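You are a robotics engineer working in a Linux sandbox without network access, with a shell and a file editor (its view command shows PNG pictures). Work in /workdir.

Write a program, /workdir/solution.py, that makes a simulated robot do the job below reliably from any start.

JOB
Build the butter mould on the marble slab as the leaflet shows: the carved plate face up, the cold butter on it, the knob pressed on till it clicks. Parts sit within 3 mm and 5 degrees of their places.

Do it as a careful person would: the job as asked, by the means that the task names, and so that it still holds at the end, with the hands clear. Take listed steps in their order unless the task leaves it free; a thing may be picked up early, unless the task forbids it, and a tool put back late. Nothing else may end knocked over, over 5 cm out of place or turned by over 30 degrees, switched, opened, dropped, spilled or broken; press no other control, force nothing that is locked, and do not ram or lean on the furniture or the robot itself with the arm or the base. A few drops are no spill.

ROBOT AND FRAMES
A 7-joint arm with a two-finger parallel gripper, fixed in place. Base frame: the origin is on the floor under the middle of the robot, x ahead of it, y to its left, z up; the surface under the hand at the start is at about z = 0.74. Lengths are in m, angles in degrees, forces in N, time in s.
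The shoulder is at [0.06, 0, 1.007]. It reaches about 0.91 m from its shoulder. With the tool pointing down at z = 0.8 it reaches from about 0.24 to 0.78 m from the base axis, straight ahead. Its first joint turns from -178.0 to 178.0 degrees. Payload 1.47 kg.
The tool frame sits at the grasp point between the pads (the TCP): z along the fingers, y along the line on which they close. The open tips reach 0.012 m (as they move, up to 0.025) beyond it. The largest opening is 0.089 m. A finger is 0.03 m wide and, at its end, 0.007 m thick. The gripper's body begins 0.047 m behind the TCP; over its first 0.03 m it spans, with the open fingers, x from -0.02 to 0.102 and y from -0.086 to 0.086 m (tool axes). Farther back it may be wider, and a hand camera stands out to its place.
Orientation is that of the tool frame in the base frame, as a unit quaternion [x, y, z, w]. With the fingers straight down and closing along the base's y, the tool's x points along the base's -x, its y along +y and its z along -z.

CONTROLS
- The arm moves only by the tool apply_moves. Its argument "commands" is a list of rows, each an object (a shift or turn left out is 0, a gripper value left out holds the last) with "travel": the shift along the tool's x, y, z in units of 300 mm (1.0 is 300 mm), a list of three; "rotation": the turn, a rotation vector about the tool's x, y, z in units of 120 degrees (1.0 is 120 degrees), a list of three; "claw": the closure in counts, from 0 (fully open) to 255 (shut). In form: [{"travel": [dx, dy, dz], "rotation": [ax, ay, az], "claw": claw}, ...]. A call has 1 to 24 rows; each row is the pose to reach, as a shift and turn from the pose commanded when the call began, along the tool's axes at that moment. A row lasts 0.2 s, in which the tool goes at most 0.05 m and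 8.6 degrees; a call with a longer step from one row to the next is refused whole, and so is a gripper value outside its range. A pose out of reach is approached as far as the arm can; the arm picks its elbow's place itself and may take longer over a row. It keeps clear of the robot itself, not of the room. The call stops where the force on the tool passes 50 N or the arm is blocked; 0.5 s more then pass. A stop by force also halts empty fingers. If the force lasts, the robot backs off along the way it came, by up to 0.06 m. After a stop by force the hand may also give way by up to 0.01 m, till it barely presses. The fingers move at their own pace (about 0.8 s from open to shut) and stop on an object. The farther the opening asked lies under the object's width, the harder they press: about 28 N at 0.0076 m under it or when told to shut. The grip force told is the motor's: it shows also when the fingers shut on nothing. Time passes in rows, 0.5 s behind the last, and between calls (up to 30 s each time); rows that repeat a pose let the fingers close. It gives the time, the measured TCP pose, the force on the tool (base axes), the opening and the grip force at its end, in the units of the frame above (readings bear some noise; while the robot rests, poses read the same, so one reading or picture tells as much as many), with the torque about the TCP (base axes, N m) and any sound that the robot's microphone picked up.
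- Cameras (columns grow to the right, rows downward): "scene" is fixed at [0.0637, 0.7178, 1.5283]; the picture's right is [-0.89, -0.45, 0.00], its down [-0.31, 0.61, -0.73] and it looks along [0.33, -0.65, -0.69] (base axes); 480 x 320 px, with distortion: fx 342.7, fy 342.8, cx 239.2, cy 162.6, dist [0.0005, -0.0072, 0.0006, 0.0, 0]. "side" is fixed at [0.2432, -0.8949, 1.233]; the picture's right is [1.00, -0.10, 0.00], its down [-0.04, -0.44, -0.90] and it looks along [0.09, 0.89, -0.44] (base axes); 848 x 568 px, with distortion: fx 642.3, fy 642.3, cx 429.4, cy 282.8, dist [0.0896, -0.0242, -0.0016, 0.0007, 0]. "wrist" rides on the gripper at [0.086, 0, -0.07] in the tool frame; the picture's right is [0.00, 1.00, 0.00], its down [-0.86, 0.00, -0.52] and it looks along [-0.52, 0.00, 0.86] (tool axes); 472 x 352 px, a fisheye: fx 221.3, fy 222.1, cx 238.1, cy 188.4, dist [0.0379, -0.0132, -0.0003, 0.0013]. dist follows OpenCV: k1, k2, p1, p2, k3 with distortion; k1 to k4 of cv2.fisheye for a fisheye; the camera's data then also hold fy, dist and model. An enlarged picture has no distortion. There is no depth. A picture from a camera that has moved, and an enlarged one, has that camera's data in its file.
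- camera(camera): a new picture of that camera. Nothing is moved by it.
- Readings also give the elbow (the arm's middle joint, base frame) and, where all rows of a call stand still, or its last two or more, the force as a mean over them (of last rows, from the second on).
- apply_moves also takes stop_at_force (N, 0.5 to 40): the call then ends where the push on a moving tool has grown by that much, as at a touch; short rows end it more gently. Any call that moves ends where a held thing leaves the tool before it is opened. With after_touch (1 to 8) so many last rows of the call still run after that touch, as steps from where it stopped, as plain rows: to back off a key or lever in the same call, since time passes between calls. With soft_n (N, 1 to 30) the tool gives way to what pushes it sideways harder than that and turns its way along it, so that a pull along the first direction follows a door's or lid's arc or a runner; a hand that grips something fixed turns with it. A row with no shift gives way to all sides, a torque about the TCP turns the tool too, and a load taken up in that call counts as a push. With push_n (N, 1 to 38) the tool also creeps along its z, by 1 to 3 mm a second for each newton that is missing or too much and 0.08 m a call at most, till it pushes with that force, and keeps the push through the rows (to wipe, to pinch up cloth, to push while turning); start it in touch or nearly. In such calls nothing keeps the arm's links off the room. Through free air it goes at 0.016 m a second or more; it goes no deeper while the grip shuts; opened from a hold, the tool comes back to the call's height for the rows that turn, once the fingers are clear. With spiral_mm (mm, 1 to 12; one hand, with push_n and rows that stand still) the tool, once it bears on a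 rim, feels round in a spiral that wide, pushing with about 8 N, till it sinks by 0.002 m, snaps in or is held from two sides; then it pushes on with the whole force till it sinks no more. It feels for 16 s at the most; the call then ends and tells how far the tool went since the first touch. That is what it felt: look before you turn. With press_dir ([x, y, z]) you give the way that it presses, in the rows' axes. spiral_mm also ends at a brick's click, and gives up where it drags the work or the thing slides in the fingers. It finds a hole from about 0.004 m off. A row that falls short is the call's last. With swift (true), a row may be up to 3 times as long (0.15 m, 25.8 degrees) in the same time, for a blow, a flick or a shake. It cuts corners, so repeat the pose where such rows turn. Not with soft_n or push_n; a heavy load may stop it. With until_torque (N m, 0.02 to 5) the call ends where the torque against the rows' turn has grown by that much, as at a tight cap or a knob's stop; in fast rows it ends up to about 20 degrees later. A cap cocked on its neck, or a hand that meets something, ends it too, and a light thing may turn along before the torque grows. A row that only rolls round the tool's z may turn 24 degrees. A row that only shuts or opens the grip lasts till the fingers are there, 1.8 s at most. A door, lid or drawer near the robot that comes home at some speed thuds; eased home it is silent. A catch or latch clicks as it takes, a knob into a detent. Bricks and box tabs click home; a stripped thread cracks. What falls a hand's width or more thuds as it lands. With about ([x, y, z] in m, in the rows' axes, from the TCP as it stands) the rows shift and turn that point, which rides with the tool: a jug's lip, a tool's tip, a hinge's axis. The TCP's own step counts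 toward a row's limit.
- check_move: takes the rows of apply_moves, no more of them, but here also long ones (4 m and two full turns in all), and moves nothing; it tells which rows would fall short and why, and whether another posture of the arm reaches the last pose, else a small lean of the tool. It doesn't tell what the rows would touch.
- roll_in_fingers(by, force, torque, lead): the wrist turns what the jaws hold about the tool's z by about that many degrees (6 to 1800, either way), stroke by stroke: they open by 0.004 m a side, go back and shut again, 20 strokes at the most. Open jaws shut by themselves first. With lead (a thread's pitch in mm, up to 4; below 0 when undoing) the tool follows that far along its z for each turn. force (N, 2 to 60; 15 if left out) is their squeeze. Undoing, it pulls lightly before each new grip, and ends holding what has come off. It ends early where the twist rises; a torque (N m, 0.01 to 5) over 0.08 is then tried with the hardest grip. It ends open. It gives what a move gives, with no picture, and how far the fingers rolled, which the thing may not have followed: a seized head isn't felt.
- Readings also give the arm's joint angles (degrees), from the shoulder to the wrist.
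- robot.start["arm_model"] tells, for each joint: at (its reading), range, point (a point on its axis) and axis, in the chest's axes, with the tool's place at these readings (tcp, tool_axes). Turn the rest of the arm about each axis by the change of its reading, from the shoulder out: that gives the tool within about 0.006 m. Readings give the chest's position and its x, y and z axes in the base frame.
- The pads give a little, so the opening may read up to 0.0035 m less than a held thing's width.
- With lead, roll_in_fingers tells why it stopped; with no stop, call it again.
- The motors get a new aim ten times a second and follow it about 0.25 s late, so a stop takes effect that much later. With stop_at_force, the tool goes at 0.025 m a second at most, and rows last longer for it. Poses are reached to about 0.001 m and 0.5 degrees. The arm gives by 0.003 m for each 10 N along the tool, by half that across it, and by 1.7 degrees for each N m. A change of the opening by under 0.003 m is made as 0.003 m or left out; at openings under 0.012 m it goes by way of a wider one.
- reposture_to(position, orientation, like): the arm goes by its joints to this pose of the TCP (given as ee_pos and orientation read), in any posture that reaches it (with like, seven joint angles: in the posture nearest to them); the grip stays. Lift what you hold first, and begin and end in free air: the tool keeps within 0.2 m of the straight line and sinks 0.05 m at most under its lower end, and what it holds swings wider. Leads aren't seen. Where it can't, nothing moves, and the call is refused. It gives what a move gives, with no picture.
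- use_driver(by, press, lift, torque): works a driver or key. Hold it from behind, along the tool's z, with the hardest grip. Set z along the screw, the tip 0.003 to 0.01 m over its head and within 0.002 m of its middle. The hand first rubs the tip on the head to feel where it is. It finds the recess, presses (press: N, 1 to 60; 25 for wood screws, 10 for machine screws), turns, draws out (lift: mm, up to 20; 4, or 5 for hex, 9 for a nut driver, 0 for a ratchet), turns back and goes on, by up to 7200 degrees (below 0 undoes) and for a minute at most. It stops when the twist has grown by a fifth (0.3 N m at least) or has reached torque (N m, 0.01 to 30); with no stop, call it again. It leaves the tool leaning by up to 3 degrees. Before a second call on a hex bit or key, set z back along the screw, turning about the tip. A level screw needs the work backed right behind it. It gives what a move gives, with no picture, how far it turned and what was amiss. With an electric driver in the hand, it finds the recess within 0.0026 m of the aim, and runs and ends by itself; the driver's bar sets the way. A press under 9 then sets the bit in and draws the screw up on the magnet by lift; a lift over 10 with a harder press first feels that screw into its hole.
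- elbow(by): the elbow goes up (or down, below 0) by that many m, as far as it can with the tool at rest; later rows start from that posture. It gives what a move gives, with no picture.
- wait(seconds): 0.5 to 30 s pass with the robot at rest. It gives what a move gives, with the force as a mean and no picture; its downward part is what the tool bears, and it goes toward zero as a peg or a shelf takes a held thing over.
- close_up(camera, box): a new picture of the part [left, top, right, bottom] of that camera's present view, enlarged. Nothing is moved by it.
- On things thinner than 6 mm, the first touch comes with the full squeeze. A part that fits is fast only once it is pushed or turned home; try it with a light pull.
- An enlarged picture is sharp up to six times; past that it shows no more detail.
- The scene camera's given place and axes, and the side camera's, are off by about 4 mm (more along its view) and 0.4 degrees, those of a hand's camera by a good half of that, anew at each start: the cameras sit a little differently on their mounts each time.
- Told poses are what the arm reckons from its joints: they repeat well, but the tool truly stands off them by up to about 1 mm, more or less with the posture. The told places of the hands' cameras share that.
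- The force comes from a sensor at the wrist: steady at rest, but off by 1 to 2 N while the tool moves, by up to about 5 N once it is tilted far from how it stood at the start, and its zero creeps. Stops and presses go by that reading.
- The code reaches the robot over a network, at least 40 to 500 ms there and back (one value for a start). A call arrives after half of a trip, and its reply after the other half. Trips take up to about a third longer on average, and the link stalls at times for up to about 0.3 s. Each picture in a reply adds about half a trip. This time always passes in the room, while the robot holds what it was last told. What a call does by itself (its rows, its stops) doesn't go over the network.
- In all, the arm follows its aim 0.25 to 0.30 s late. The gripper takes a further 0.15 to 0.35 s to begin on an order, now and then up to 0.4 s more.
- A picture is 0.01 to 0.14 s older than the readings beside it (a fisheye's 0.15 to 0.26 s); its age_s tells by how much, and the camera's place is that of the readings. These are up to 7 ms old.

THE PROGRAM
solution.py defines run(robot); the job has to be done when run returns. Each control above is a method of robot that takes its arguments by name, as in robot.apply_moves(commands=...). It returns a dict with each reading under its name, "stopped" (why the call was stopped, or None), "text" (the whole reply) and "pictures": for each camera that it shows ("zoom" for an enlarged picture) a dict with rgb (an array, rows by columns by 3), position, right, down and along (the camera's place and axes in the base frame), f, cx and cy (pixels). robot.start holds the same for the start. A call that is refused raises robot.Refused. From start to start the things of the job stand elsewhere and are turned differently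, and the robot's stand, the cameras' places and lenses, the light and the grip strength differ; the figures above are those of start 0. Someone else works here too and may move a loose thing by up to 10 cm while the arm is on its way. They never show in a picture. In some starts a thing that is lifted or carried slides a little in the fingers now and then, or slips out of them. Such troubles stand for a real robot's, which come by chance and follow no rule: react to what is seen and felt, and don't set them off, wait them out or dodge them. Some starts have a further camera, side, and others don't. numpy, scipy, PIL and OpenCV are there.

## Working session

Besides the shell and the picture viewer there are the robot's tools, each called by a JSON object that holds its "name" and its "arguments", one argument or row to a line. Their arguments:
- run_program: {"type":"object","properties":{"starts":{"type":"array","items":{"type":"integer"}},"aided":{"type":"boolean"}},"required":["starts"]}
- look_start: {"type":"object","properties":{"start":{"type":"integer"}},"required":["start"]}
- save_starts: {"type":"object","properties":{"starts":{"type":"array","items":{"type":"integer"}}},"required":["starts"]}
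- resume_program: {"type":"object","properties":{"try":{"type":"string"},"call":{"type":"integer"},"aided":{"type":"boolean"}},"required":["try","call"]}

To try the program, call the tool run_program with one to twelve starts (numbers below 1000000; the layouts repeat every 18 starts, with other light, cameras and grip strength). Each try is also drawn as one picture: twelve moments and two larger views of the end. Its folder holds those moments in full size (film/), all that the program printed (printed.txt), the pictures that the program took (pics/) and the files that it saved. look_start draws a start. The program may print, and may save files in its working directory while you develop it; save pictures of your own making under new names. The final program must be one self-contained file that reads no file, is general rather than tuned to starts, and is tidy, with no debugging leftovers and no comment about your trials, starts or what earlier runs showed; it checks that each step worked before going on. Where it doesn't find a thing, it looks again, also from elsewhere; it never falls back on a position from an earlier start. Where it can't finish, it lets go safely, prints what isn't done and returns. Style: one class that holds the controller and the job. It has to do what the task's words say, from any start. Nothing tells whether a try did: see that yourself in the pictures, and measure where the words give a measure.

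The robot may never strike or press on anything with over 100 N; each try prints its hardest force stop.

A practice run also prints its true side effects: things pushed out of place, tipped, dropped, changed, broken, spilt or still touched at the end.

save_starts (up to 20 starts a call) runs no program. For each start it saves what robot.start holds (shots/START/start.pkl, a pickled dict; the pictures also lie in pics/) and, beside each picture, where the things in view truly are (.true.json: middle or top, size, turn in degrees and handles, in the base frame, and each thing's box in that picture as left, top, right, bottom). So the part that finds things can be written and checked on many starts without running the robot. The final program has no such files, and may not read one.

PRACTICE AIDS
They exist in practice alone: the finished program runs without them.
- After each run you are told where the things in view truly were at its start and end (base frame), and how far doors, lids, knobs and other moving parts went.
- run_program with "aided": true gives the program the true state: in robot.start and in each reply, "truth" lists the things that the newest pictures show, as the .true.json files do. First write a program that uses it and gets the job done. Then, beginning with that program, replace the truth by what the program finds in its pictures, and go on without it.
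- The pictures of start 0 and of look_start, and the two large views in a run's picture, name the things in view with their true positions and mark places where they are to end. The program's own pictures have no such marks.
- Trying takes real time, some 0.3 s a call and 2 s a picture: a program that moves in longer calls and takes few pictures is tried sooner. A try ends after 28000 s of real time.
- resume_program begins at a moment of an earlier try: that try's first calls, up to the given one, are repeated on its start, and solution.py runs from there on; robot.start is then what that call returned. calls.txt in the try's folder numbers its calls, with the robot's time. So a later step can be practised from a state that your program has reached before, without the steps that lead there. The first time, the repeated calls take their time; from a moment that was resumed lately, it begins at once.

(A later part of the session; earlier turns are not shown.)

```bash
cd /workdir; cat src/d_arm.py
```

```text
    # ------------------------------------------------------------------ the arm

    def read(self, reply):
        """Keeps the readings of a reply and tells whether its call ran to the end."""
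        self.reply, self.opening = reply, reply["width"]
        self.tool = self.pose(reply["ee_pos"], Rotation.from_quat(reply["orientation"]).as_rotvec())
        self.clicked |= any(sound in str(reply.get("heard")) for sound in ("snap", "click"))
        if self.held is not None and (reply["finger_force"] < 1.0 or self.opening < self.held.width - 5 * MM):
            self.missing.append(self.thing(self.held.kind, self.tool @ self.held.pose))
            self.held = None
            raise InterruptedError(f"the {self.missing[-1].kind} slipped out of the fingers")
        return reply["stopped"] is None

    def commanded(self):
        """The pose that is commanded now. The joints stick, so the readings scatter about it."""
        step = self.between(self.aim, self.tool)
        if np.linalg.norm(step[:3]) > 2.5 * MM or np.linalg.norm(step[3:]) > 1.2 * DEG:
            return self.tool
        return self.aim @ self.pose(0.4 * step[:3], 0.4 * step[3:])

    def follow(self, poses, **options):
        """Takes the tool through poses that lie a row apart; False if it was stopped."""
        poses = [*poses, poses[-1]]
        for first in range(0, len(poses), 20):
            start, batch = self.commanded(), poses[first:first + 20]
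            steps = [self.between(start, pose) for pose in batch]
            rows = [{"travel": (step[:3] / 0.3).tolist(), "rotation": (step[3:] / (120 * DEG)).tolist()}
                    for step in steps]
            self.aim = batch[-1]
            if not self.read(self.robot.apply_moves(commands=rows, **options)):
                self.log("stopped", self.reply["stopped"][:50], self.reply["ee_pos"], self.reply["contact_force"])  #DBG
                self.aim = self.raised(self.aim, self.tool[2, 3] - self.aim[2, 3])
                return False
        return True

    def glide(self, target, pace=0.015, **options):
        """Moves the tool in a straight line, by pace (m) a row."""
        start = self.commanded()
        step = self.between(start, target)
        count = 1 + int(max(np.linalg.norm(step[:3]) / pace, np.linalg.norm(step[3:]) / (5 * DEG)))
        return self.follow([start @ self.pose(step[:3] * k / count, step[3:] * k / count)
                            for k in range(1, count + 1)], **options)

    def lift(self, height, pace=0.015):
        return self.glide(self.raised(self.commanded(), height), pace)

    def draw_back(self, distance):
        return self.glide(self.commanded() @ self.pose(-distance * UP), 0.008)

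    def grip(self, opening):
        claw = int(round(255 * np.clip(1 - opening / FULL_OPENING, 0, 1)))
        self.read(self.robot.apply_moves(commands=[{"claw": claw}] * 2))

    def polar(self, tool):
        """A tool pose as radius, azimuth, height, heading against the azimuth, and lean."""
        x, y = tool[:2, 3] - self.shoulder[:2]
        azimuth, heading = np.arctan2(y, x), self.yaw(tool) + np.pi
        lean = self.between(self.hand_pose(tool[:3, 3], heading), tool)[3:]
        return np.r_[np.hypot(x, y), azimuth, tool[2, 3], self.wrapped(heading - azimuth), lean]

    def from_polar(self, polar):
        radius, azimuth, height, heading = polar[:4]
        x, y = self.shoulder[:2] + radius * np.array([np.cos(azimuth), np.sin(azimuth)])
        return self.hand_pose((x, y, height), azimuth + heading) @ self.pose(turn=polar[4:])

    def posture(self, tool):
        """The joint angles (degrees) that reach a tool pose with the elbow on top, or None."""
        arm = self.robot.start["arm_model"]
        home = self.pose(arm["tcp"])
        home[:3, :3] = np.transpose(arm["tool_axes"])
        _, azimuth, _, heading = self.polar(tool)[:4] / DEG
        angles, free = np.array([azimuth, 10, 0, 110, 0, 60, -heading]), [0, 1, 3, 4, 5, 6]
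        for _ in range(30):
            chain, axes, points = self.pose(self.chest), [], []
            for axis, point, turn in zip(np.array(arm["axis"]), arm["point"], (angles - arm["at"]) * DEG):
                axes.append(chain[:3, :3] @ axis)
                points.append(self.apply(chain, point))
                chain = chain @ self.pose(point, axis * turn) @ self.pose(np.negative(point))
            reached = chain @ home
            error = self.between(reached, tool).reshape(2, 3) @ reached[:3, :3].T * [[1], [0.2]]
            if np.linalg.norm(error) < 0.5 * MM:
                low, high = np.transpose(arm["range"])
                bent = angles[5] > 12
                return angles if bent and ((angles > low + 5) & (angles < high - 5)).all() else None
            jacobian = np.hstack([np.cross(axes, reached[:3, 3] - points), 0.2 * np.array(axes)])[free].T
            step = jacobian.T @ np.linalg.solve(jacobian @ jacobian.T + 1e-4 * np.eye(6), error.ravel()) / DEG
            angles[free] += step * min(1, 20 / np.abs(step).max())
        return None

    def reachable(self, tool):
        """Whether the arm reaches a tool pose with something to spare."""
        polar = self.polar(tool)
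        polar[0] += 0.008 if polar[0] > 0.4 else -0.008
        return polar[0] > 0.17 and self.posture(self.from_polar(polar)) is not None

    # ------------------------------------------------------------------ ways through the air

    def obstacles(self, *but):
        return [thing for thing in [self.mould, *self.things]
                if thing is not None and not any(thing is other for other in but)]

    def clearance(self, tool, points, things):
        """The gap between points in the tool frame and things; a wall may rise behind the counter."""
        points = self.apply(tool, points)
        far = points[np.linalg.norm(points[:, :2] - self.shoulder[:2], axis=1) > WALL_DISTANCE]
        return self.gap(points, things) if self.on_counter(far).all() else 0.0

    @staticmethod
    def cells(points):
        return np.clip(np.asarray(points)[..., :2] / CELL + CELLS / 2, 0, CELLS - 1).astype(np.int32)

    def relief(self, things):
        """A map of how high things stand over the counter, by row y and column x."""
        heights = np.ones((CELLS, CELLS), np.float32)
        cv2.circle(heights, self.cells(self.shoulder).tolist(), int(WALL_DISTANCE / CELL), 0, -1)
        cv2.fillConvexPoly(heights, self.cells(self.counter), 0)
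        boxes = [box for thing in things for box in self.corners(thing)]
        for box in sorted(boxes, key=lambda box: box[:, 2].max()):
            cv2.fillConvexPoly(heights, cv2.convexHull(self.cells(box)), box[:, 2].max() - TABLE_Z)
        return heights

    @staticmethod
    def lengths(way, lever=0.1):
        """The distance along polar poses; a turn counts as the way of a point on a lever."""
        step = np.diff(way, axis=0)
        shift = np.linalg.norm([step[:, 0], way[1:, 0] * step[:, 1], step[:, 2]], axis=0)
        turn = np.abs(step[:, 1] + step[:, 3]) + np.linalg.norm(step[:, 4:], axis=1)
        return np.r_[0, np.cumsum(np.maximum(shift, lever * turn) + 1e-9)]

    def ways(self, start, goal):
        """Costs and polar poses of bent ways between two polar poses, each as low as things allow.

        A hand that leans far is set upright for the way between.
        """
        heights = cv2.dilate(self.relief(self.obstacles()), cv2.getStructuringElement(cv2.MORPH_ELLIPSE, (7, 7)))
        fingers, body = self.hand_points(self.opening)
        points = np.vstack([fingers[::3], body[::2]])
        room = np.full(len(points), HAND_ROOM)
        if self.held is None:
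            heights = np.maximum(heights, TALLEST)
        else:
            load = self.apply(self.held.pose, self.skin(self.models[self.held.kind].bulk, 15 * MM))
            points, room = np.vstack([points, load]), np.r_[room, np.full(len(load), PART_ROOM)]
        span = self.lengths(np.array([start, goal]))[-1]
        share = np.linspace(0, 1, 12 + int(span / 0.012))[:, None]
        line = start + share * (goal - start)
        if max(np.linalg.norm(start[4:]), np.linalg.norm(goal[4:])) > 20 * DEG:
            fade = np.linspace(1, 0, 8, endpoint=False)[:, None]
            line[:, 4:] = 0
            line = np.vstack([line[0] + fade * (start - line[0]), line, line[-1] + fade[::-1] * (goal - line[-1])])
            share = np.pad(share, ((8, 8), (0, 0)), mode="edge")
        bow, wave = np.sin(np.pi * share), np.sin(2 * np.pi * share)
        upright = self.hand_pose((0, 0, 0), 0)
        leaning = np.array([self.apply(upright @ self.pose(turn=polar[4:]), points) for polar in line])
        flat, needed = leaning[..., 0] + 1j * leaning[..., 1], TABLE_Z + room - leaning[..., 2]
        for number, bend in enumerate(self.trials[:40 if self.held is None else 160]):
            way, size = line.copy(), min(0.4 * span + 0.02, 0.2) * (0.4, 1.0)[number % 2]
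            way[:, :2] += (bend[:2] * bow + 0.4 * bend[2:4] * wave) * (size, 2 * size)
            way[:, 3:4] += bend[4] * bow * (goal[3] - start[3]) / 3
            places = complex(*self.shoulder[:2]) + way[:, :1] * np.exp(1j * way[:, 1:2])
            cells = self.cells((places + flat * np.exp(1j * (way[:, 1:2] + way[:, 3:4])))[..., None].view(float))
            least = np.maximum((heights[cells[..., 1], cells[..., 0]] + needed).max(1), min(start[2], goal[2]))
            least[[0, -1]] = np.maximum(least[[0, -1]], (start[2], goal[2]))
            way[:, 2] = 0
            marks = self.lengths(way)
            way[:, 2] = (least - 1.5 * np.maximum(np.abs(marks - marks[:, None]) - 0.015, 0)).max(1)
            toll = 1 + ((way[:, 2] + leaning[..., 2].min(1) - TABLE_Z) / 0.03) ** 2
            if self.held is not None:
                toll += 8 * ~self.on_counter(places.view(float), 0.07)
            if way[:, 0].min() > 0.17:
                yield np.diff(marks) @ toll[1:], way

    def route(self, target):
        """Tool poses, a row apart, that lead over and round all things to a target, or None."""
        start, goal = self.polar(self.commanded()), self.polar(target)
        pace = 0.04 if self.held is None else 0.02
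        for _, way in sorted(self.ways(start, goal), key=lambda option: option[0])[:40]:
            if all(self.posture(self.from_polar(polar)) is not None for polar in [*way[::6], way[-1]]):
                poses = []
                for leg in (np.array([start, way[0]]), way, np.array([way[-1], goal])):
                    marks = self.lengths(leg, pace / (7 * DEG))
                    poses += [self.from_polar([np.interp(mark, marks, column) for column in leg.T])
                              for mark in np.linspace(0, marks[-1], 2 + int(marks[-1] / pace))[1:]]
                return poses
        return None

    def travel(self, target):
        """Takes the tool to a pose by a free way; False if there is none or it was stopped."""
        poses = self.route(target)
        if poses is None:
            self.log("no route", target[:3, 3])  #DBG
            return False
        if not self.follow(poses):
            return False
        if abs(self.reply["joint angles"][2]) > 40:
            self.read(self.robot.elbow(by=0.2))
            self.log("elbow", self.reply["joint angles"], self.reply["stopped"])  #DBG
        return np.linalg.norm(self.tool[:3, 3] - target[:3, 3]) < 0.015

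    def take_posture(self, target):
        """Rises well over all things and goes by the joints to a high pose, elbow on top."""
        polar = self.polar(self.tool)
        polar[[0, 2]] = min(polar[0], 0.55), max(polar[2], SURVEY_Z - 0.07)
        self.glide(self.from_polar(polar), 0.04)
        self.read(self.robot.reposture_to(
            position=target[:3, 3].tolist(), like=self.posture(target).tolist(),
            orientation=Rotation.from_matrix(target[:3, :3]).as_quat().tolist()))

    # ------------------------------------------------------------------ looking

    def look(self):
        return self.make_view(self.robot.camera(camera="wrist")["pictures"]["wrist"])

    def look_at(self, *things):
        """An enlarged view of things, or the whole view where they fill it."""
        points = np.vstack([self.apply(thing.pose, self.models[thing.kind].points) for thing in things])
        camera = self.tool @ self.mount @ self.mount_fix
        pixels = self.pixels(self.lens, self.apply(np.linalg.inv(camera), points))
        size = self.lens["rgb"].shape[1::-1]
        low, high = np.clip(pixels.min(0) - 14, 0, size), np.clip(pixels.max(0) + 14, 0, size)
        if (high - low).max() > 0.65 * size[0] or (high - low).min() < 24:
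            return self.look()
        box = [int(value) for value in (*low, *high)]
        return self.make_view(self.robot.close_up(camera="wrist", box=box)["pictures"]["zoom"])

    def viewpoint(self, point, distance, heading):
        """The tool pose, fingers down, from which the camera looks at a point."""
        tool = self.hand_pose((0, 0, 0), heading)
        tool[:3, 3] = point - self.apply(tool @ self.mount, (0, 0, distance))
        return tool

    def sweep(self, skew):
        """Views of the counter from two arcs high above it."""
        grid = self.grid(self.shoulder - 0.6, self.shoulder + 0.6, 0.02, 0.0).reshape(-1, 3)
        near = grid[self.on_counter(grid) & (np.linalg.norm((grid - self.shoulder)[:, :2], axis=1) < 0.6)]
        x, y, _ = near.mean(0) - self.shoulder
        spots = [(0.57, angle) for angle in range(-57, 58, 19)] + [(0.32, angle) for angle in range(56, -57, -28)]
        views = []
        for radius, angle in spots:
            camera = self.from_polar([radius, np.arctan2(y, x) + (angle + skew) * DEG, SURVEY_Z,
                                      (90 - 3 * skew) * DEG, 0, 12 * DEG, 0])
            tool = camera @ self.pose(-self.mount[:3, 3])
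            if not views:
                self.take_posture(tool)
            elif not self.travel(tool):
                continue
            views.append(self.look())
        return views

    def circle(self, point, headings, distance, subject=None):
        """Views of a point from several sides, enlarged on a subject if one is given."""
        azimuth, views = self.polar(self.pose(point))[1], []
        hand = np.vstack(self.hand_points(self.opening))
        for heading in headings if self.polar(self.tool)[3] > 0 else headings[::-1]:
            for farther, inward in sorted(itertools.product((0, 0.05, 0.1), (0, 0.04, 0.08, 0.12, 0.17, -0.05)),
                                          key=lambda change: np.abs(change).sum()):
                polar = self.polar(self.viewpoint(point, distance + farther, azimuth + heading * DEG))
                tool = self.from_polar(polar - (inward, 0, 0, 0, 0, 0, 0))
                if self.reachable(tool) and self.clearance(tool, hand, self.obstacles()) > 0.03 and self.travel(tool):
                    views.append(self.look() if subject is None else self.look_at(subject))
                    break
        return views

    def calibrate(self, views):
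        """Finds how the camera truly sits on its mount, from views all round the slab."""
        close = self.circle(self.apply(self.mould.pose, (0, 0, SIZE["slab"][2] * MM)), ALL_ROUND, 0.27, self.mould)
        for some, reach in ((views, 5 * MM), (views + close, 4 * MM), (views + close, 2 * MM), (views + close, 2 * MM)):
            level = self.pose((*self.mould.pose[:2, 3], TABLE_Z), (0, 0, self.yaw(self.mould.pose)))
            self.mould.pose = self.fit("mould", level, some, (10, 10, 0.3, 0.1, 0.1, 3), self.things,
                                       reach, fit_mount=True).pose
        self.log("calibrated", len(close), self.mmdeg(self.mount_fix), self.mmdeg(self.mould.pose))  #DBG

    def survey(self):
        """Finds the slab and all loose things; looks again from elsewhere while parts are missing."""
        self.counter = self.find_counter([self.make_view(picture) for picture in self.robot.start["pictures"].values()])
        views = []
        for skew in (0, 9, -9):
            views += self.sweep(skew)
            self.counter = self.find_counter(views)
            corners = self.counter.min(0), self.counter.max(0)
            if self.mould is None:
                large = self.detect({"slab": 1, "leaflet": 1}, views, *corners)
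                slabs = [thing for thing in large if thing.kind == "slab"]
                if not slabs:
                    continue
                self.things = [thing for thing in large if thing.kind == "leaflet"]
                self.build_mould()
                self.mould = self.thing("mould", slabs[0].pose)
                self.calibrate(views)
            leaflets = [thing for thing in self.things if thing.kind == "leaflet"]
            self.things = leaflets + self.detect(LOOSE, views, *corners, [self.mould, *leaflets])
            self.log("survey", *[f"{t.kind}:{t.rating:.2f}@{t.pose[0, 3]:.3f},{t.pose[1, 3]:.3f}" for t in self.things])  #DBG
            self.missing = [self.thing(kind, self.mould.pose) for kind in LOOSE if kind in ORDER
                            for _ in range(LOOSE[kind] - sum(thing.kind == kind for thing in self.things))]
            if not self.missing:
                return
        if self.mould is None:
            raise RuntimeError("the slab was not found")
```

```bash
cd /workdir; cat src/e_plan.py src/f_find.py
```

```text
    # ------------------------------------------------------------------ planning

    def seat_between(self, x):
        """The seat across both sides, at their grooves or holes that lie near x (mm) on the slab."""
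        a, b = (self.apply(side.seat, (x * MM * np.sign(side.seat[0, 0]), 0, 0))
                for side in self.built if side.kind == "side")
        dx, dy, _ = (a - b) * np.sign(a[1] - b[1])
        return self.pose((*(a + b)[:2] / 2, SIZE["slab"][2] * MM), (0, 0, np.arctan2(dy, dx)))

    def seats(self, kind):
        """The places of the parts of a kind in the slab's frame, by the parts as they sit."""
        floor = self.pose((0, 0, SIZE["slab"][2] * MM))
        if kind == "plate":
            return [floor]
        if kind == "butter":
            return [self.raised(floor, SIZE["plate"][2] * MM)]
        if kind == "side":
            return [floor @ self.pose(turn=(0, 0, turn)) @ self.pose((0, PIN_Y * MM, 0)) for turn in (0, np.pi)]
        if kind == "end":
            return [self.seat_between(x) for x in (-GROOVE_X, GROOVE_X)]
        if kind == "staple":
            return [self.raised(self.seat_between(x), (SIZE["side"][2] - STAPLE_LEG) * MM) for x in (-HOLE_X, HOLE_X)]
        if kind == "block":
            sides, ends = ([part.seat for part in self.built if part.kind == k] for k in ("side", "end"))
            return [self.pose((np.mean(ends, axis=0)[0, 3], np.mean(sides, axis=0)[1, 3],
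                               floor[2, 3] + (SIZE["plate"][2] + SIZE["butter"][2]) * MM),
                              (0, 0, np.mean([np.arctan(side[1, 0] / side[0, 0]) for side in sides])))]
        return [self.pose(self.apply(part.seat, (0, 0, SIZE["block"][2] * MM)))
                for part in self.built if part.kind == "block"]

    @staticmethod
    def turns(kind):
        """The turns about its upright axis that leave a part looking the same."""
        return np.arange(0, 360, {"side": 360, "knob": 30}.get(kind, 180)) * DEG

    def slots(self, kind):
        """The free seats of a kind, each with every turn in which a part may sit there."""
        taken = [part.slot.number for part in self.built if part.kind == kind]
        return [SimpleNamespace(kind=kind, number=number, turn=turn)
                for number in range(LOOSE[kind]) if number not in taken for turn in self.turns(kind)]

    def goal(self, slot):
        """The pose in the base frame of a part that sits in a slot."""
        return self.mould.pose @ self.seats(slot.kind)[slot.number] @ self.pose(turn=(0, 0, slot.turn))

    def misfit(self, pose, slot):
        """How far (mm) a part's lower corners lie beside their places, and how high over them."""
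        size = self.models[slot.kind].size * (slot.kind != "knob")
        corners = np.array([(-1, -1, 0), (-1, 1, 0), (1, -1, 0), (1, 1, 0)]) * size / 2
        error = (self.apply(np.linalg.inv(self.goal(slot)) @ pose, corners) - corners) / MM
        return np.abs(error[:, :2]).max(), error[:, 2].mean()

    def grasps(self, kind):
        """Costs and tool poses in the frame of an upright part that suit its seat, the cheapest first."""
        depth = self.tip_depth((SIZE[kind][1] - 2) * MM)
        grasps = []
        for heading, tilt, share in itertools.product(
                self.turns("knob" if kind == "knob" else "plate"), (0, 8, -8, 16, -16, 25, -25),
                (0, 0.5, -0.5, 1, -1) if OFF_MIDDLE[kind] else (0,)):
            tips = np.array([share * OFF_MIDDLE[kind], 0, TIPS[kind] + 15 * np.sin(abs(tilt) * DEG)]) * MM
            grasps.append((abs(tilt) / 8 + 1.5 * abs(share),
                           self.hand_pose(tips, heading, tilt * DEG) @ self.pose((0, 0, -depth))))
        return sorted(grasps, key=lambda grasp: grasp[0])

    def awkwardness(self, tool, opening, things):
        """The cost of having the open hand at a pose and lifting it from there; inf if it can't be."""
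        fingers, body = (min(self.clearance(tool, points, things), self.apply(tool, points)[:, 2].min() - TABLE_Z + spare) / MM
                         for points, spare in zip(self.hand_points(opening), (0, -5 * MM)))
        lifted = self.raised(tool, max(TABLE_Z + TALLEST + 0.045 - tool[2, 3], 0.05))
        if fingers < 0.9 or body < 3.0 or not (self.reachable(lifted) and self.reachable(tool)):
            return np.inf
        heading = abs(self.polar(tool)[3]) / DEG
        return max(0, 5 - fingers) + max(0, 15 - body) / 3 + max(0, heading - 120) / 40

    def depth(self, kind, grasp):
        """How far the fingers have to draw back from a grasp to be clear of the part."""
        points = self.apply(np.linalg.inv(grasp), self.skin(self.models[kind].bulk, 5 * MM))
        return self.tip_depth(0.0) - points[np.abs(points[:, 0]) < 0.02, 2].min(initial=0.02)

    def hold(self, part, grasp, width, squeeze):
        """A grasp with the opening that best suits the things round a part, and its cost."""
        cost, opening = min((self.awkwardness(part.pose @ grasp, width + 2 * margin * MM, self.obstacles(part))
                             + (9 - margin) / 5, width + 2 * margin * MM) for margin in (9, 6, 4))
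        before = grasp @ self.pose(-(self.depth(part.kind, grasp) + 8 * MM) * UP)
        hand = np.vstack(self.hand_points(opening))
        if cost < np.inf and not (self.reachable(part.pose @ before) and all(
                self.clearance(self.raised(part.pose @ before, height), hand, self.obstacles()) > 2 * MM
                for height in (0, 0.02, 0.05))):
            cost = np.inf
        return SimpleNamespace(part=part, grasp=grasp, before=before, width=width, opening=opening, cost=cost,
                               squeeze=(BUTTER_GRIP if part.kind == "butter" else squeeze) * MM)

    def plan(self, part):
        """The cheapest hold in which an upright part can be taken and seated, with its slot, or None."""
        kind, best = part.kind, None
        width, others = SIZE[kind][1] * MM, self.obstacles(part, self.mould)
        fingers = self.hand_points(width + 6 * MM)[0]
        for cost, grasp in self.grasps(kind) if self.lean(part.pose) < 20 * DEG else ():
            if best is not None and cost >= best.cost:
                break
            hold = self.hold(part, grasp, width, LIGHT_GRIP)
            for slot in self.slots(kind) if hold.cost < np.inf else ():
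                tool = self.raised(self.goal(slot) @ grasp, RELEASE[kind] * MM)
                swing = abs(self.polar(tool)[3] - self.polar(part.pose @ grasp)[3])
                total = cost + hold.cost + 0.1 * swing + self.awkwardness(tool, width + 8 * MM, others)
                if (total < (np.inf if best is None else best.cost)
                        and self.clearance(tool, fingers, [self.mould]) > 0.5 * MM
                        and self.reachable(self.raised(tool, ENTRY[kind] * MM + 0.035))):
                    best = SimpleNamespace(hold=hold, slot=slot, cost=total)
        return best


    @staticmethod
    def steps(kind, face):
        """How many quarter turns in the fingers it takes to set a part upright from a face."""
        if face[0] == 0:
            return int(face[1] != 0)
        return 1 if abs(face[0]) == 90 and SIZE[kind][0] * MM < WIDEST else 2

    def finger_frames(self, part):
        """The tool's axes in a part's frame for grasps from above, with the part's width in them."""
        for axis, sign, angle in itertools.product(range(3), (1, -1), np.arange(0, 360, 15) * DEG):
            across, first, second = np.roll(np.eye(3), -axis, axis=0)
            along = np.cos(angle) * first + np.sin(angle) * second
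            frame, faces = np.eye(4), self.models[part.kind].bulk[0] @ across
            frame[:3] = np.transpose([np.cross(sign * across, along), sign * across, along, faces.mean() * across])
            if (np.ptp(faces) < WIDEST and abs(part.pose[2, axis]) < 0.7
                    and np.pi - self.lean(part.pose @ frame) < MOST_SLANT and self.reachable(part.pose @ frame)):
                yield frame, np.ptp(faces)

    def moves(self, part):
        """The grasps of a part that lies anyhow, each with a face to lay it on, the cheapest first."""
        kind, core, moves = part.kind, self.models[part.kind].core, []
        pad = np.array(list(itertools.product(np.arange(-13.5, 15, 3), [0], np.arange(-25.5, 0, 3)))) * MM
        depths = np.arange(-8, 17, 1.5 if np.ptp(core, axis=0).min() < 15 * MM and kind != "end" else 3)
        for frame, width in self.finger_frames(part):
            across, hand = np.abs(frame[:3, 1]), np.vstack(self.hand_points(width))
            spots = np.array(list(itertools.product(*[
                np.mean(ends) + np.linspace(-1, 1, 1 + 2 * int(np.ptp(ends) / 0.024)) * (np.ptp(ends) / 2 - 5 * MM)
                * (np.ptp(ends) >= 0.024) for ends in (core * (1 - across)).T])))
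            tips = np.vstack([spots + frame[:3, 3] + beyond * MM * frame[:3, 2] for beyond in depths])
            points = tips[:, None] + pad @ frame[:3, :3].T
            covered = ((points > core[0]) & (points < core[1]) | (across > 0)).all(-1)
            area = 9.0 * covered.sum(1)
            bearing = (points * covered[..., None]).sum(1) / np.maximum(covered.sum(1), 1)[:, None]
            lever = np.linalg.norm((bearing - core.mean(0)) * (1 - across), axis=1) / MM
            costs = lever / (3 if kind == "butter" else 8) + np.maximum(0, 400 - area) / 60
            places = tips - self.tip_depth(width) * frame[:3, 2]

            def lowest(pose):
                return self.apply(pose, places)[:, 2] + (hand @ (pose @ frame)[2, :3]).min() - TABLE_Z

            for face in FACES:
                laid = self.laid(kind, face, np.zeros(3), 0)
                slants = np.pi - np.array([self.lean(part.pose @ frame), self.lean(laid @ frame)])
                if slants[1] < MOST_SLANT:
                    free = (area > 40) & (lowest(part.pose) > 1.2 * MM) & (lowest(laid) > 2 * MM)
                    extra = 30 * self.steps(kind, face) + ((slants / (30 * DEG)) ** 2).sum()
                    moves += [SimpleNamespace(cost=cost + extra, width=width, face=face,
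                                              grasp=self.pose(place - frame[:3, 3]) @ frame)
                              for cost, place in zip(costs[free], places[free])]
        alone = [self.thing(kind, np.eye(4))]
        for move in sorted(moves, key=lambda move: move.cost):
            fingers, body = self.hand_points(move.width + 8 * MM)
            if (self.gap(self.apply(move.grasp, body), alone) > 6 * MM
                    and self.gap(self.apply(move.grasp, fingers), alone) > 2 * MM):
                yield move

    def handy(self, part, face):
        """Whether a part that lies on a face can be taken for its seat, or for a turn towards upright."""
        steps = self.steps(part.kind, face)
        if steps == 0:
            grasps = [(grasp, SIZE[part.kind][1] * MM) for _, grasp in self.grasps(part.kind)[:4]]
        else:
            grasps = [(move.grasp, move.width) for move in itertools.islice(self.moves(part), 12)
                      if self.steps(part.kind, move.face) < steps]
        return any(self.hold(part, grasp, width, LIGHT_GRIP).cost < 6 for grasp, width in grasps)

    def free_place(self, part, move):
        """The best pose on the free counter in which a move may end, or None."""
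        kind, others = part.kind, self.obstacles(part)
        spots = self.grid(self.shoulder - 0.7, self.shoulder + 0.7, 0.035, 0.0).reshape(-1, 3)
        spots = spots[self.on_counter(spots, 0.11)]
        room = cv2.distanceTransform((self.relief(others) == 0).astype(np.uint8), cv2.DIST_L2, 5) * CELL
        room = room[tuple(self.cells(spots).T[::-1])] - self.models[kind].size[0] / 2
        radius = np.linalg.norm((spots - self.shoulder)[:, :2], axis=1)
        costs = (np.linalg.norm(spots - self.middle(part), axis=1) / 0.08 + np.maximum(0, 0.08 - room) / 0.012
                 + ((radius - 0.45) / 0.09) ** 2)
        heading, options = self.polar(part.pose @ move.grasp)[3], []
        skin = self.skin(self.models[kind].bulk, 0.01)
        for index, yaw in itertools.product(costs.argsort()[:6], np.arange(0, 360, 30) * DEG):
            pose = self.laid(kind, move.face, spots[index], yaw)
            tool, gap = pose @ move.grasp, self.clearance(pose, skin, others)
            if gap > 0.012:
                options.append((costs[index] + max(0, 0.05 - gap) / 0.01 + abs(self.polar(tool)[3] - heading)
                                + self.awkwardness(tool, move.width + 8 * MM, others), pose))
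        lay, found = part.pose, None
        for cost, part.pose in sorted(options, key=lambda option: option[0])[:12]:
            if cost < np.inf and self.handy(part, move.face):
                found = part.pose
                break
        part.pose = lay
        return found

    def plan_move(self, part):
        """A hold and a place that bring a part to the free counter, as near to upright as can be, or None."""
        best, tried = None, {face: [] for face in FACES}
        for move in self.moves(part):
            if best is not None and move.cost >= best.cost:
                break
            if len(tried[move.face]) == 4:
                continue
            hold = self.hold(part, move.grasp, move.width, TURNING_GRIP)
            frame = move.grasp[:3, :3].round(2).tolist()
            if move.cost + hold.cost < (np.inf if best is None else best.cost) and frame not in tried[move.face]:
                tried[move.face].append(frame)
                place = self.free_place(part, move)
                if place is not None:
                    best = SimpleNamespace(hold=hold, place=place, cost=move.cost + hold.cost)
        return best

    # ------------------------------------------------------------------ finding lost things

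    def members(self):
        return [self.thing(part.kind, self.mould.pose @ part.seat) for part in self.built]

    def traces(self, views, low, high, cell):
        """What the views show of unknown things in the room over a patch of the counter.

        For each cell, by layer, row and column: how well the views agree on a warm colour that no
        known thing accounts for, and a 3 x 3 matrix that rates the direction of an edge through it.
        """
        layers = np.arange(0, SEARCH_HEIGHT, cell)
        size = self.grid(low, high, cell, 0.0).shape[1::-1]
        traces = np.zeros((len(layers), size[1], size[0], 10), np.float32)
        ground = self.grid(low - 0.2, high + 0.2, cell / 2, 0.0)
        coarse, slab = ground[1::3, 1::3], self.thing("slab", self.mould.pose)
        known = [thing for thing in self.things + self.members() if thing.kind != "tile"]

        def spread_out(mask):
            return cv2.resize(mask.reshape(coarse.shape[:2]).astype(np.float32), ground.shape[1::-1])

        for view in views:
            eye, points = self.camera_pose(view)[:3, 3], coarse.reshape(-1, 3)
            pixels, inside = self.project(view, ground)
            inside = inside * spread_out(self.in_sight(view, points, ()))
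            behind = [self.hidden(points, eye, thing.pose, self.models[thing.kind].bulk, 2.5 * MM)
                      for thing in [slab, *known]]
            warmth = cv2.remap(view.colours, pixels, None, cv2.INTER_LINEAR)[..., :2].sum(-1)
            claim = np.interp(warmth, (0.1, 0.24, 0.38), (-2.5, 0, 1)) * inside
            claim *= spread_out(self.on_counter(points, 0.01) & ~np.any(behind[1:], axis=0))
            low_claim = np.maximum(claim, -2.5 * spread_out(~behind[0]))

            features = cv2.remap(view.features, pixels, None, cv2.INTER_LINEAR)
            level = np.stack([cv2.Sobel(features, -1, *order) / 4 for order in ((1, 0), (0, 1))], axis=-1)
            rising = np.einsum("rcki,rci->rck", level, (ground - eye)[..., :2] / (eye[2] - TABLE_Z))
            normals = np.concatenate([level, rising[..., None]], axis=-1).astype(np.float32)
            strength = (normals ** 2).sum((-1, -2))[..., None, None]
            edges = (strength * np.eye(3) - 3 * normals.swapaxes(-1, -2) @ normals) / (strength + 0.15 ** 2)
            edges = cv2.GaussianBlur(edges.reshape(*inside.shape, 9) * inside[..., None], (0, 0), 1.3)

            images = [np.dstack([first, edges]).astype(np.float32) for first in (low_claim, claim)]
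            for layer, height in zip(traces, layers):
                scale = (eye[2] - TABLE_Z) / (eye[2] - TABLE_Z - height)
                corner = (eye[:2] + (low[:2] - eye[:2]) * scale - ground[0, 0, :2]) / (cell / 2)
                layer += cv2.warpAffine(images[int(height > SIZE["slab"][2] * MM)], np.c_[2 * scale * np.eye(2), corner],
                                        size, flags=cv2.INTER_LINEAR | cv2.WARP_INVERSE_MAP) / len(views)

        places = np.stack([self.grid(low, high, cell, height) for height in layers])
        for thing in self.obstacles():
            local = self.apply(np.linalg.inv(thing.pose), places)
            for first, last in self.models[thing.kind].boxes:
                traces[((local > first) & (local < last)).all(-1), 0] = -2
        return traces

    def likely_poses(self, lost, views, spot):
        """Poses in any attitude round a spot in which a lost part suits the traces, the best first."""
        model, cell, low = self.models[lost.kind], 3 * MM, np.r_[spot[:2] - SEARCH_REACH, TABLE_Z]
        traces = self.traces(views, low, spot + SEARCH_REACH, cell)
        traces = np.pad(traces, ((1, 1), (1, 1), (1, 1), (0, 0)))
        traces[0, ..., 0] = -2
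        middle = model.size * UP / 2
        body = self.skin(model.boxes + [[2 * MM], [-2 * MM]], 4 * MM)
        body = self.random.choice(body, 70) - middle
        edges = self.random.choice(np.flatnonzero(model.radii < 4 * MM), 90)

        def sample(channels, points, places, turns):
            cells = np.rint((places[:, None] + points @ turns.swapaxes(1, 2) - low) / cell).astype(int) + 1
            cells = np.clip(cells[..., ::-1], 0, np.subtract(traces.shape[:3], 1))
            return traces[cells[..., 0], cells[..., 1], cells[..., 2], channels]

        def score(places, turns):
            tangents = model.tangents[edges] @ turns.swapaxes(1, 2)
            matrices = sample(slice(1, None), model.points[edges] - middle, places, turns).reshape(len(places), -1, 3, 3)
            lines = np.maximum(np.einsum("npi,npij,npj->np", tangents, matrices, tangents), 0)
            return sample(0, body, places, turns).mean(1) + 3 * lines.mean(1)

        cells = np.argwhere(traces[..., 0] > -0.1)
        places = low + (cells[:, ::-1] - 1) * cell
        nearness = np.exp(-0.5 * (np.linalg.norm(places - self.middle(lost), axis=1) / 0.05) ** 2)
        chances = np.maximum(traces[(*cells.T, 0)], 0) ** 3 + 0.005 * nearness + 1e-6
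        count, kept = 30000, 400
        places = self.random.choice(places, count, p=chances / chances.sum())
        turns = (Rotation.from_rotvec(self.random.normal(size=(count, 3)) * self.random.choice((0, 0.3, 2), (count, 1)))
                 * Rotation.from_rotvec(self.random.uniform(-np.pi, np.pi, (count, 1)) * UP)
                 * Rotation.from_rotvec(self.random.choice(FACES, count) * DEG)).as_matrix()
        scores = np.concatenate([score(places[k:k + 3000], turns[k:k + 3000]) for k in range(0, count, 3000)])
        best = scores.argsort()[-kept:]
        places, turns, scores = places[best], turns[best], scores[best]
        levers = np.array([np.delete(model.size, axis).max() / 2 for axis in range(3)])
        for step in np.geomspace(0.012, 0.002, 300):
            change = self.random.normal(size=(2, kept, 3)) * step * (self.random.random((2, kept, 3)) < 0.4)
            new_places = places + (turns @ change[0, ..., None])[..., 0]
            new_turns = turns @ Rotation.from_rotvec(change[1] / levers).as_matrix()
            new_scores = score(new_places, new_turns)
            better = new_scores > scores - step
            places[better], turns[better], scores[better] = new_places[better], new_turns[better], new_scores[better]

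        poses, shapes = [], []
        for index in scores.argsort()[::-1]:
            shape = np.r_[places[index], (np.abs(turns[index]) * model.size / 2).ravel()]
            if len(poses) < 8 and all(np.abs(shape - other).max() > 6 * MM for other in shapes):
                poses.append(self.pose(places[index], Rotation.from_matrix(turns[index]).as_rotvec()) @ self.pose(-middle))
                shapes.append(shape)
        return poses

    def strays(self, views):
        """The spots on the counter where the views show most of things that are not known."""
        cell, low, high = 8 * MM, self.counter.min(0), self.counter.max(0)
        warm = np.maximum(self.traces(views, low, high, cell)[:8, ..., 0], 0).sum(0)
        grid, warm, spots = self.grid(low, high, cell, 0.02), cv2.GaussianBlur(warm, (0, 0), 1.5), []
        warm *= self.on_counter(grid) & (np.linalg.norm((grid - self.shoulder)[..., :2], axis=-1) < FARTHEST)
        while len(spots) < 3 and warm.max() > 0.05:
            spots.append(grid.reshape(-1, 3)[warm.argmax()])
            warm[np.linalg.norm(grid - spots[-1], axis=-1) < 0.1] = 0
        return spots

    def fit_anyhow(self, thing, views):
        """The best fit near a thing's pose, or near one in which it takes up much the same room."""
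        kind, others = thing.kind, [other for other in self.obstacles() if other.kind != "tile"]
        turns = {"side": [np.pi * UP], "staple": [np.pi * ALONG], "block": [np.pi * ALONG]}.get(kind, [])
        guesses = [thing.pose] + [self.turned(thing, turn) for turn in turns]
        if kind == "knob":
            attitudes = [(0, 0), (0, 180)] + [(yaw, 75) for yaw in range(0, 360, 30)]
            level = [self.pose(self.middle(thing), yaw * DEG * UP) @ self.pose(turn=(0, lean * DEG, 0)) for yaw, lean in attitudes]
            guesses += [pose @ self.pose(-self.models[kind].size * UP / 2) for pose in level]
        spread = (8, 8, 8, 10, 10, 0.1 if kind == "knob" else 10)
        best = max((self.fit(kind, guess, views, spread, others, 7 * MM) for guess in guesses), key=lambda fit: fit.merit)
        return self.fit(kind, best.pose, views, spread, others, 3 * MM)

    def attitude(self, thing, lost, views):
        """Of the poses that look alike, the one that a lost part has most likely come to."""
        kind = thing.kind
        if kind == "knob":
            towards = thing.pose[2, :2] if abs(thing.pose[2, 2]) < 0.95 else np.cross(UP, thing.pose[:3, 3]) @ thing.pose[:3, :2]
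            return thing.pose @ self.pose(turn=np.arctan2(towards[1], towards[0]) * UP)
        poses = [thing.pose] + [self.turned(thing, np.pi * np.eye(3)[axis]) for axis in SYMMETRY.get(kind, ())]
        thing.pose = max(poses, key=lambda pose: 3 * pose[2, 2] + pose[:3, :3].ravel() @ lost.pose[:3, :3].ravel())
        if kind == "plate" and self.lean(thing.pose) < 45 * DEG:
            colours = self.face_colours(thing, views, self.obstacles())
            if len(colours) and not self.carved(colours):
                return self.turned(thing, np.pi * ALONG)
        return thing.pose

    def locate(self, lost, views, spot):
        """Seeks a lost thing in views of a spot, makes sure of it from close by, and tells if it was found."""
        kind, known = lost.kind, self.obstacles()
        guesses = [lost.pose, *self.candidates(kind, views, spot - SEARCH_REACH, spot + SEARCH_REACH, 2, known),
                   *self.likely_poses(lost, views, spot)]
        fits = [self.fit_anyhow(self.thing(kind, guess), views) for guess in guesses]
        self.log("locate", kind, *[f"{fit.support:.2f}/{fit.merit:.0f}" for fit in fits])  #DBG
        fits = [fit for fit in fits if fit.support > 0.4 and not any(self.overlap(fit, other) for other in known)]
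        if not fits:
            return False
        fits.sort(key=lambda fit: -fit.merit)
        close = self.circle(self.middle(fits[0]), ALL_ROUND, 0.24, fits[0]) or views
        rivals = [fit for fit in fits if np.linalg.norm(self.middle(fit) - self.middle(fits[0])) < 0.03]
        found = max((self.fit_anyhow(fit, close) for fit in rivals[:4]), key=lambda fit: fit.merit)
        self.log("located", kind, found.support, found.samples, self.middle(found) / MM, found.pose[2, :3])  #DBG
        if found.support < 0.55:
            return False
        self.things.append(self.thing(kind, self.attitude(found, lost, close)))
        return True

    def search(self, lost, views, spot):
        """Finds a lost thing: near a spot, else wherever the counter shows something unknown."""
        def spots():
            yield self.middle(lost)
            yield from self.strays(views)
            yield from self.strays(self.sweep(0))

        if self.locate(lost, views, spot):
            return
        if lost.kind not in ORDER:
            self.things.append(lost)
        elif not any(self.locate(lost, self.circle(other, BETWEEN, 0.3) or views, other) for other in spots()):
            raise RuntimeError(f"the {lost.kind} was not found")

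    def review_things(self, views):
        """Counts the loose things as missing that the views ought to show and do not."""
        for thing in [thing for thing in self.things if thing.kind != "leaflet"]:
            others = [other for other in self.obstacles(thing) if other.kind != "tile"]
            fitted = self.fit(thing.kind, thing.pose, views, np.minimum(self.spread(thing), 2), others, 4 * MM)
            distance = min((np.linalg.norm(view.told[:3, 3] - thing.pose[:3, 3]) for view in views), default=1)
            self.log("  review", thing.kind, fitted.samples, fitted.support, distance)  #DBG
            if distance < 0.5 and fitted.samples > 0.25 * len(self.models[thing.kind].points) and fitted.support < 0.4:
                self.things = self.obstacles(thing, self.mould)
                self.missing.append(thing)

    def review_mould(self, views):
        """Finds the mould again, and counts its parts as loose from the first one that is out of place."""
        spread = (5, 5, 0.3, 0.1, 0.1, 3)
        fitted = self.best_fit("mould", [self.mould.pose], views, spread, self.things)
        if fitted.support < 0.4:
            place = self.mould.pose[:3, 3]
            slabs = self.candidates("slab", views, place - 0.3, place + 0.3, 2, [])
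            guesses = [slab @ self.pose(turn=np.pi * UP * (slab[:3, 0] @ self.mould.pose[:3, 0] < 0)) for slab in slabs]
            fitted = self.best_fit("mould", [self.mould.pose, *guesses], views, spread, self.things, 12 * MM)
        if fitted.support < 0.25:
            raise RuntimeError("the slab is not to be seen")
        self.mould.pose = fitted.pose
        for index, member in enumerate(self.built):
            fitted = self.fit_member(member, views, self.things, (2, 2, 1, 1, 1, 2), 4 * MM)
            off, height = self.misfit(fitted.pose, member.slot)
            self.log("  member", member.kind, fitted.samples, fitted.support, off, height)  #DBG
            if fitted.samples > 60 and (fitted.support < 0.4 or off > LEEWAY[member.kind] + 0.4 or abs(height) > 2.5):
                first, *later = self.members()[index:]
                self.missing.append(first)
                self.things += later
                del self.built[index:]
                self.build_mould()
                return
```

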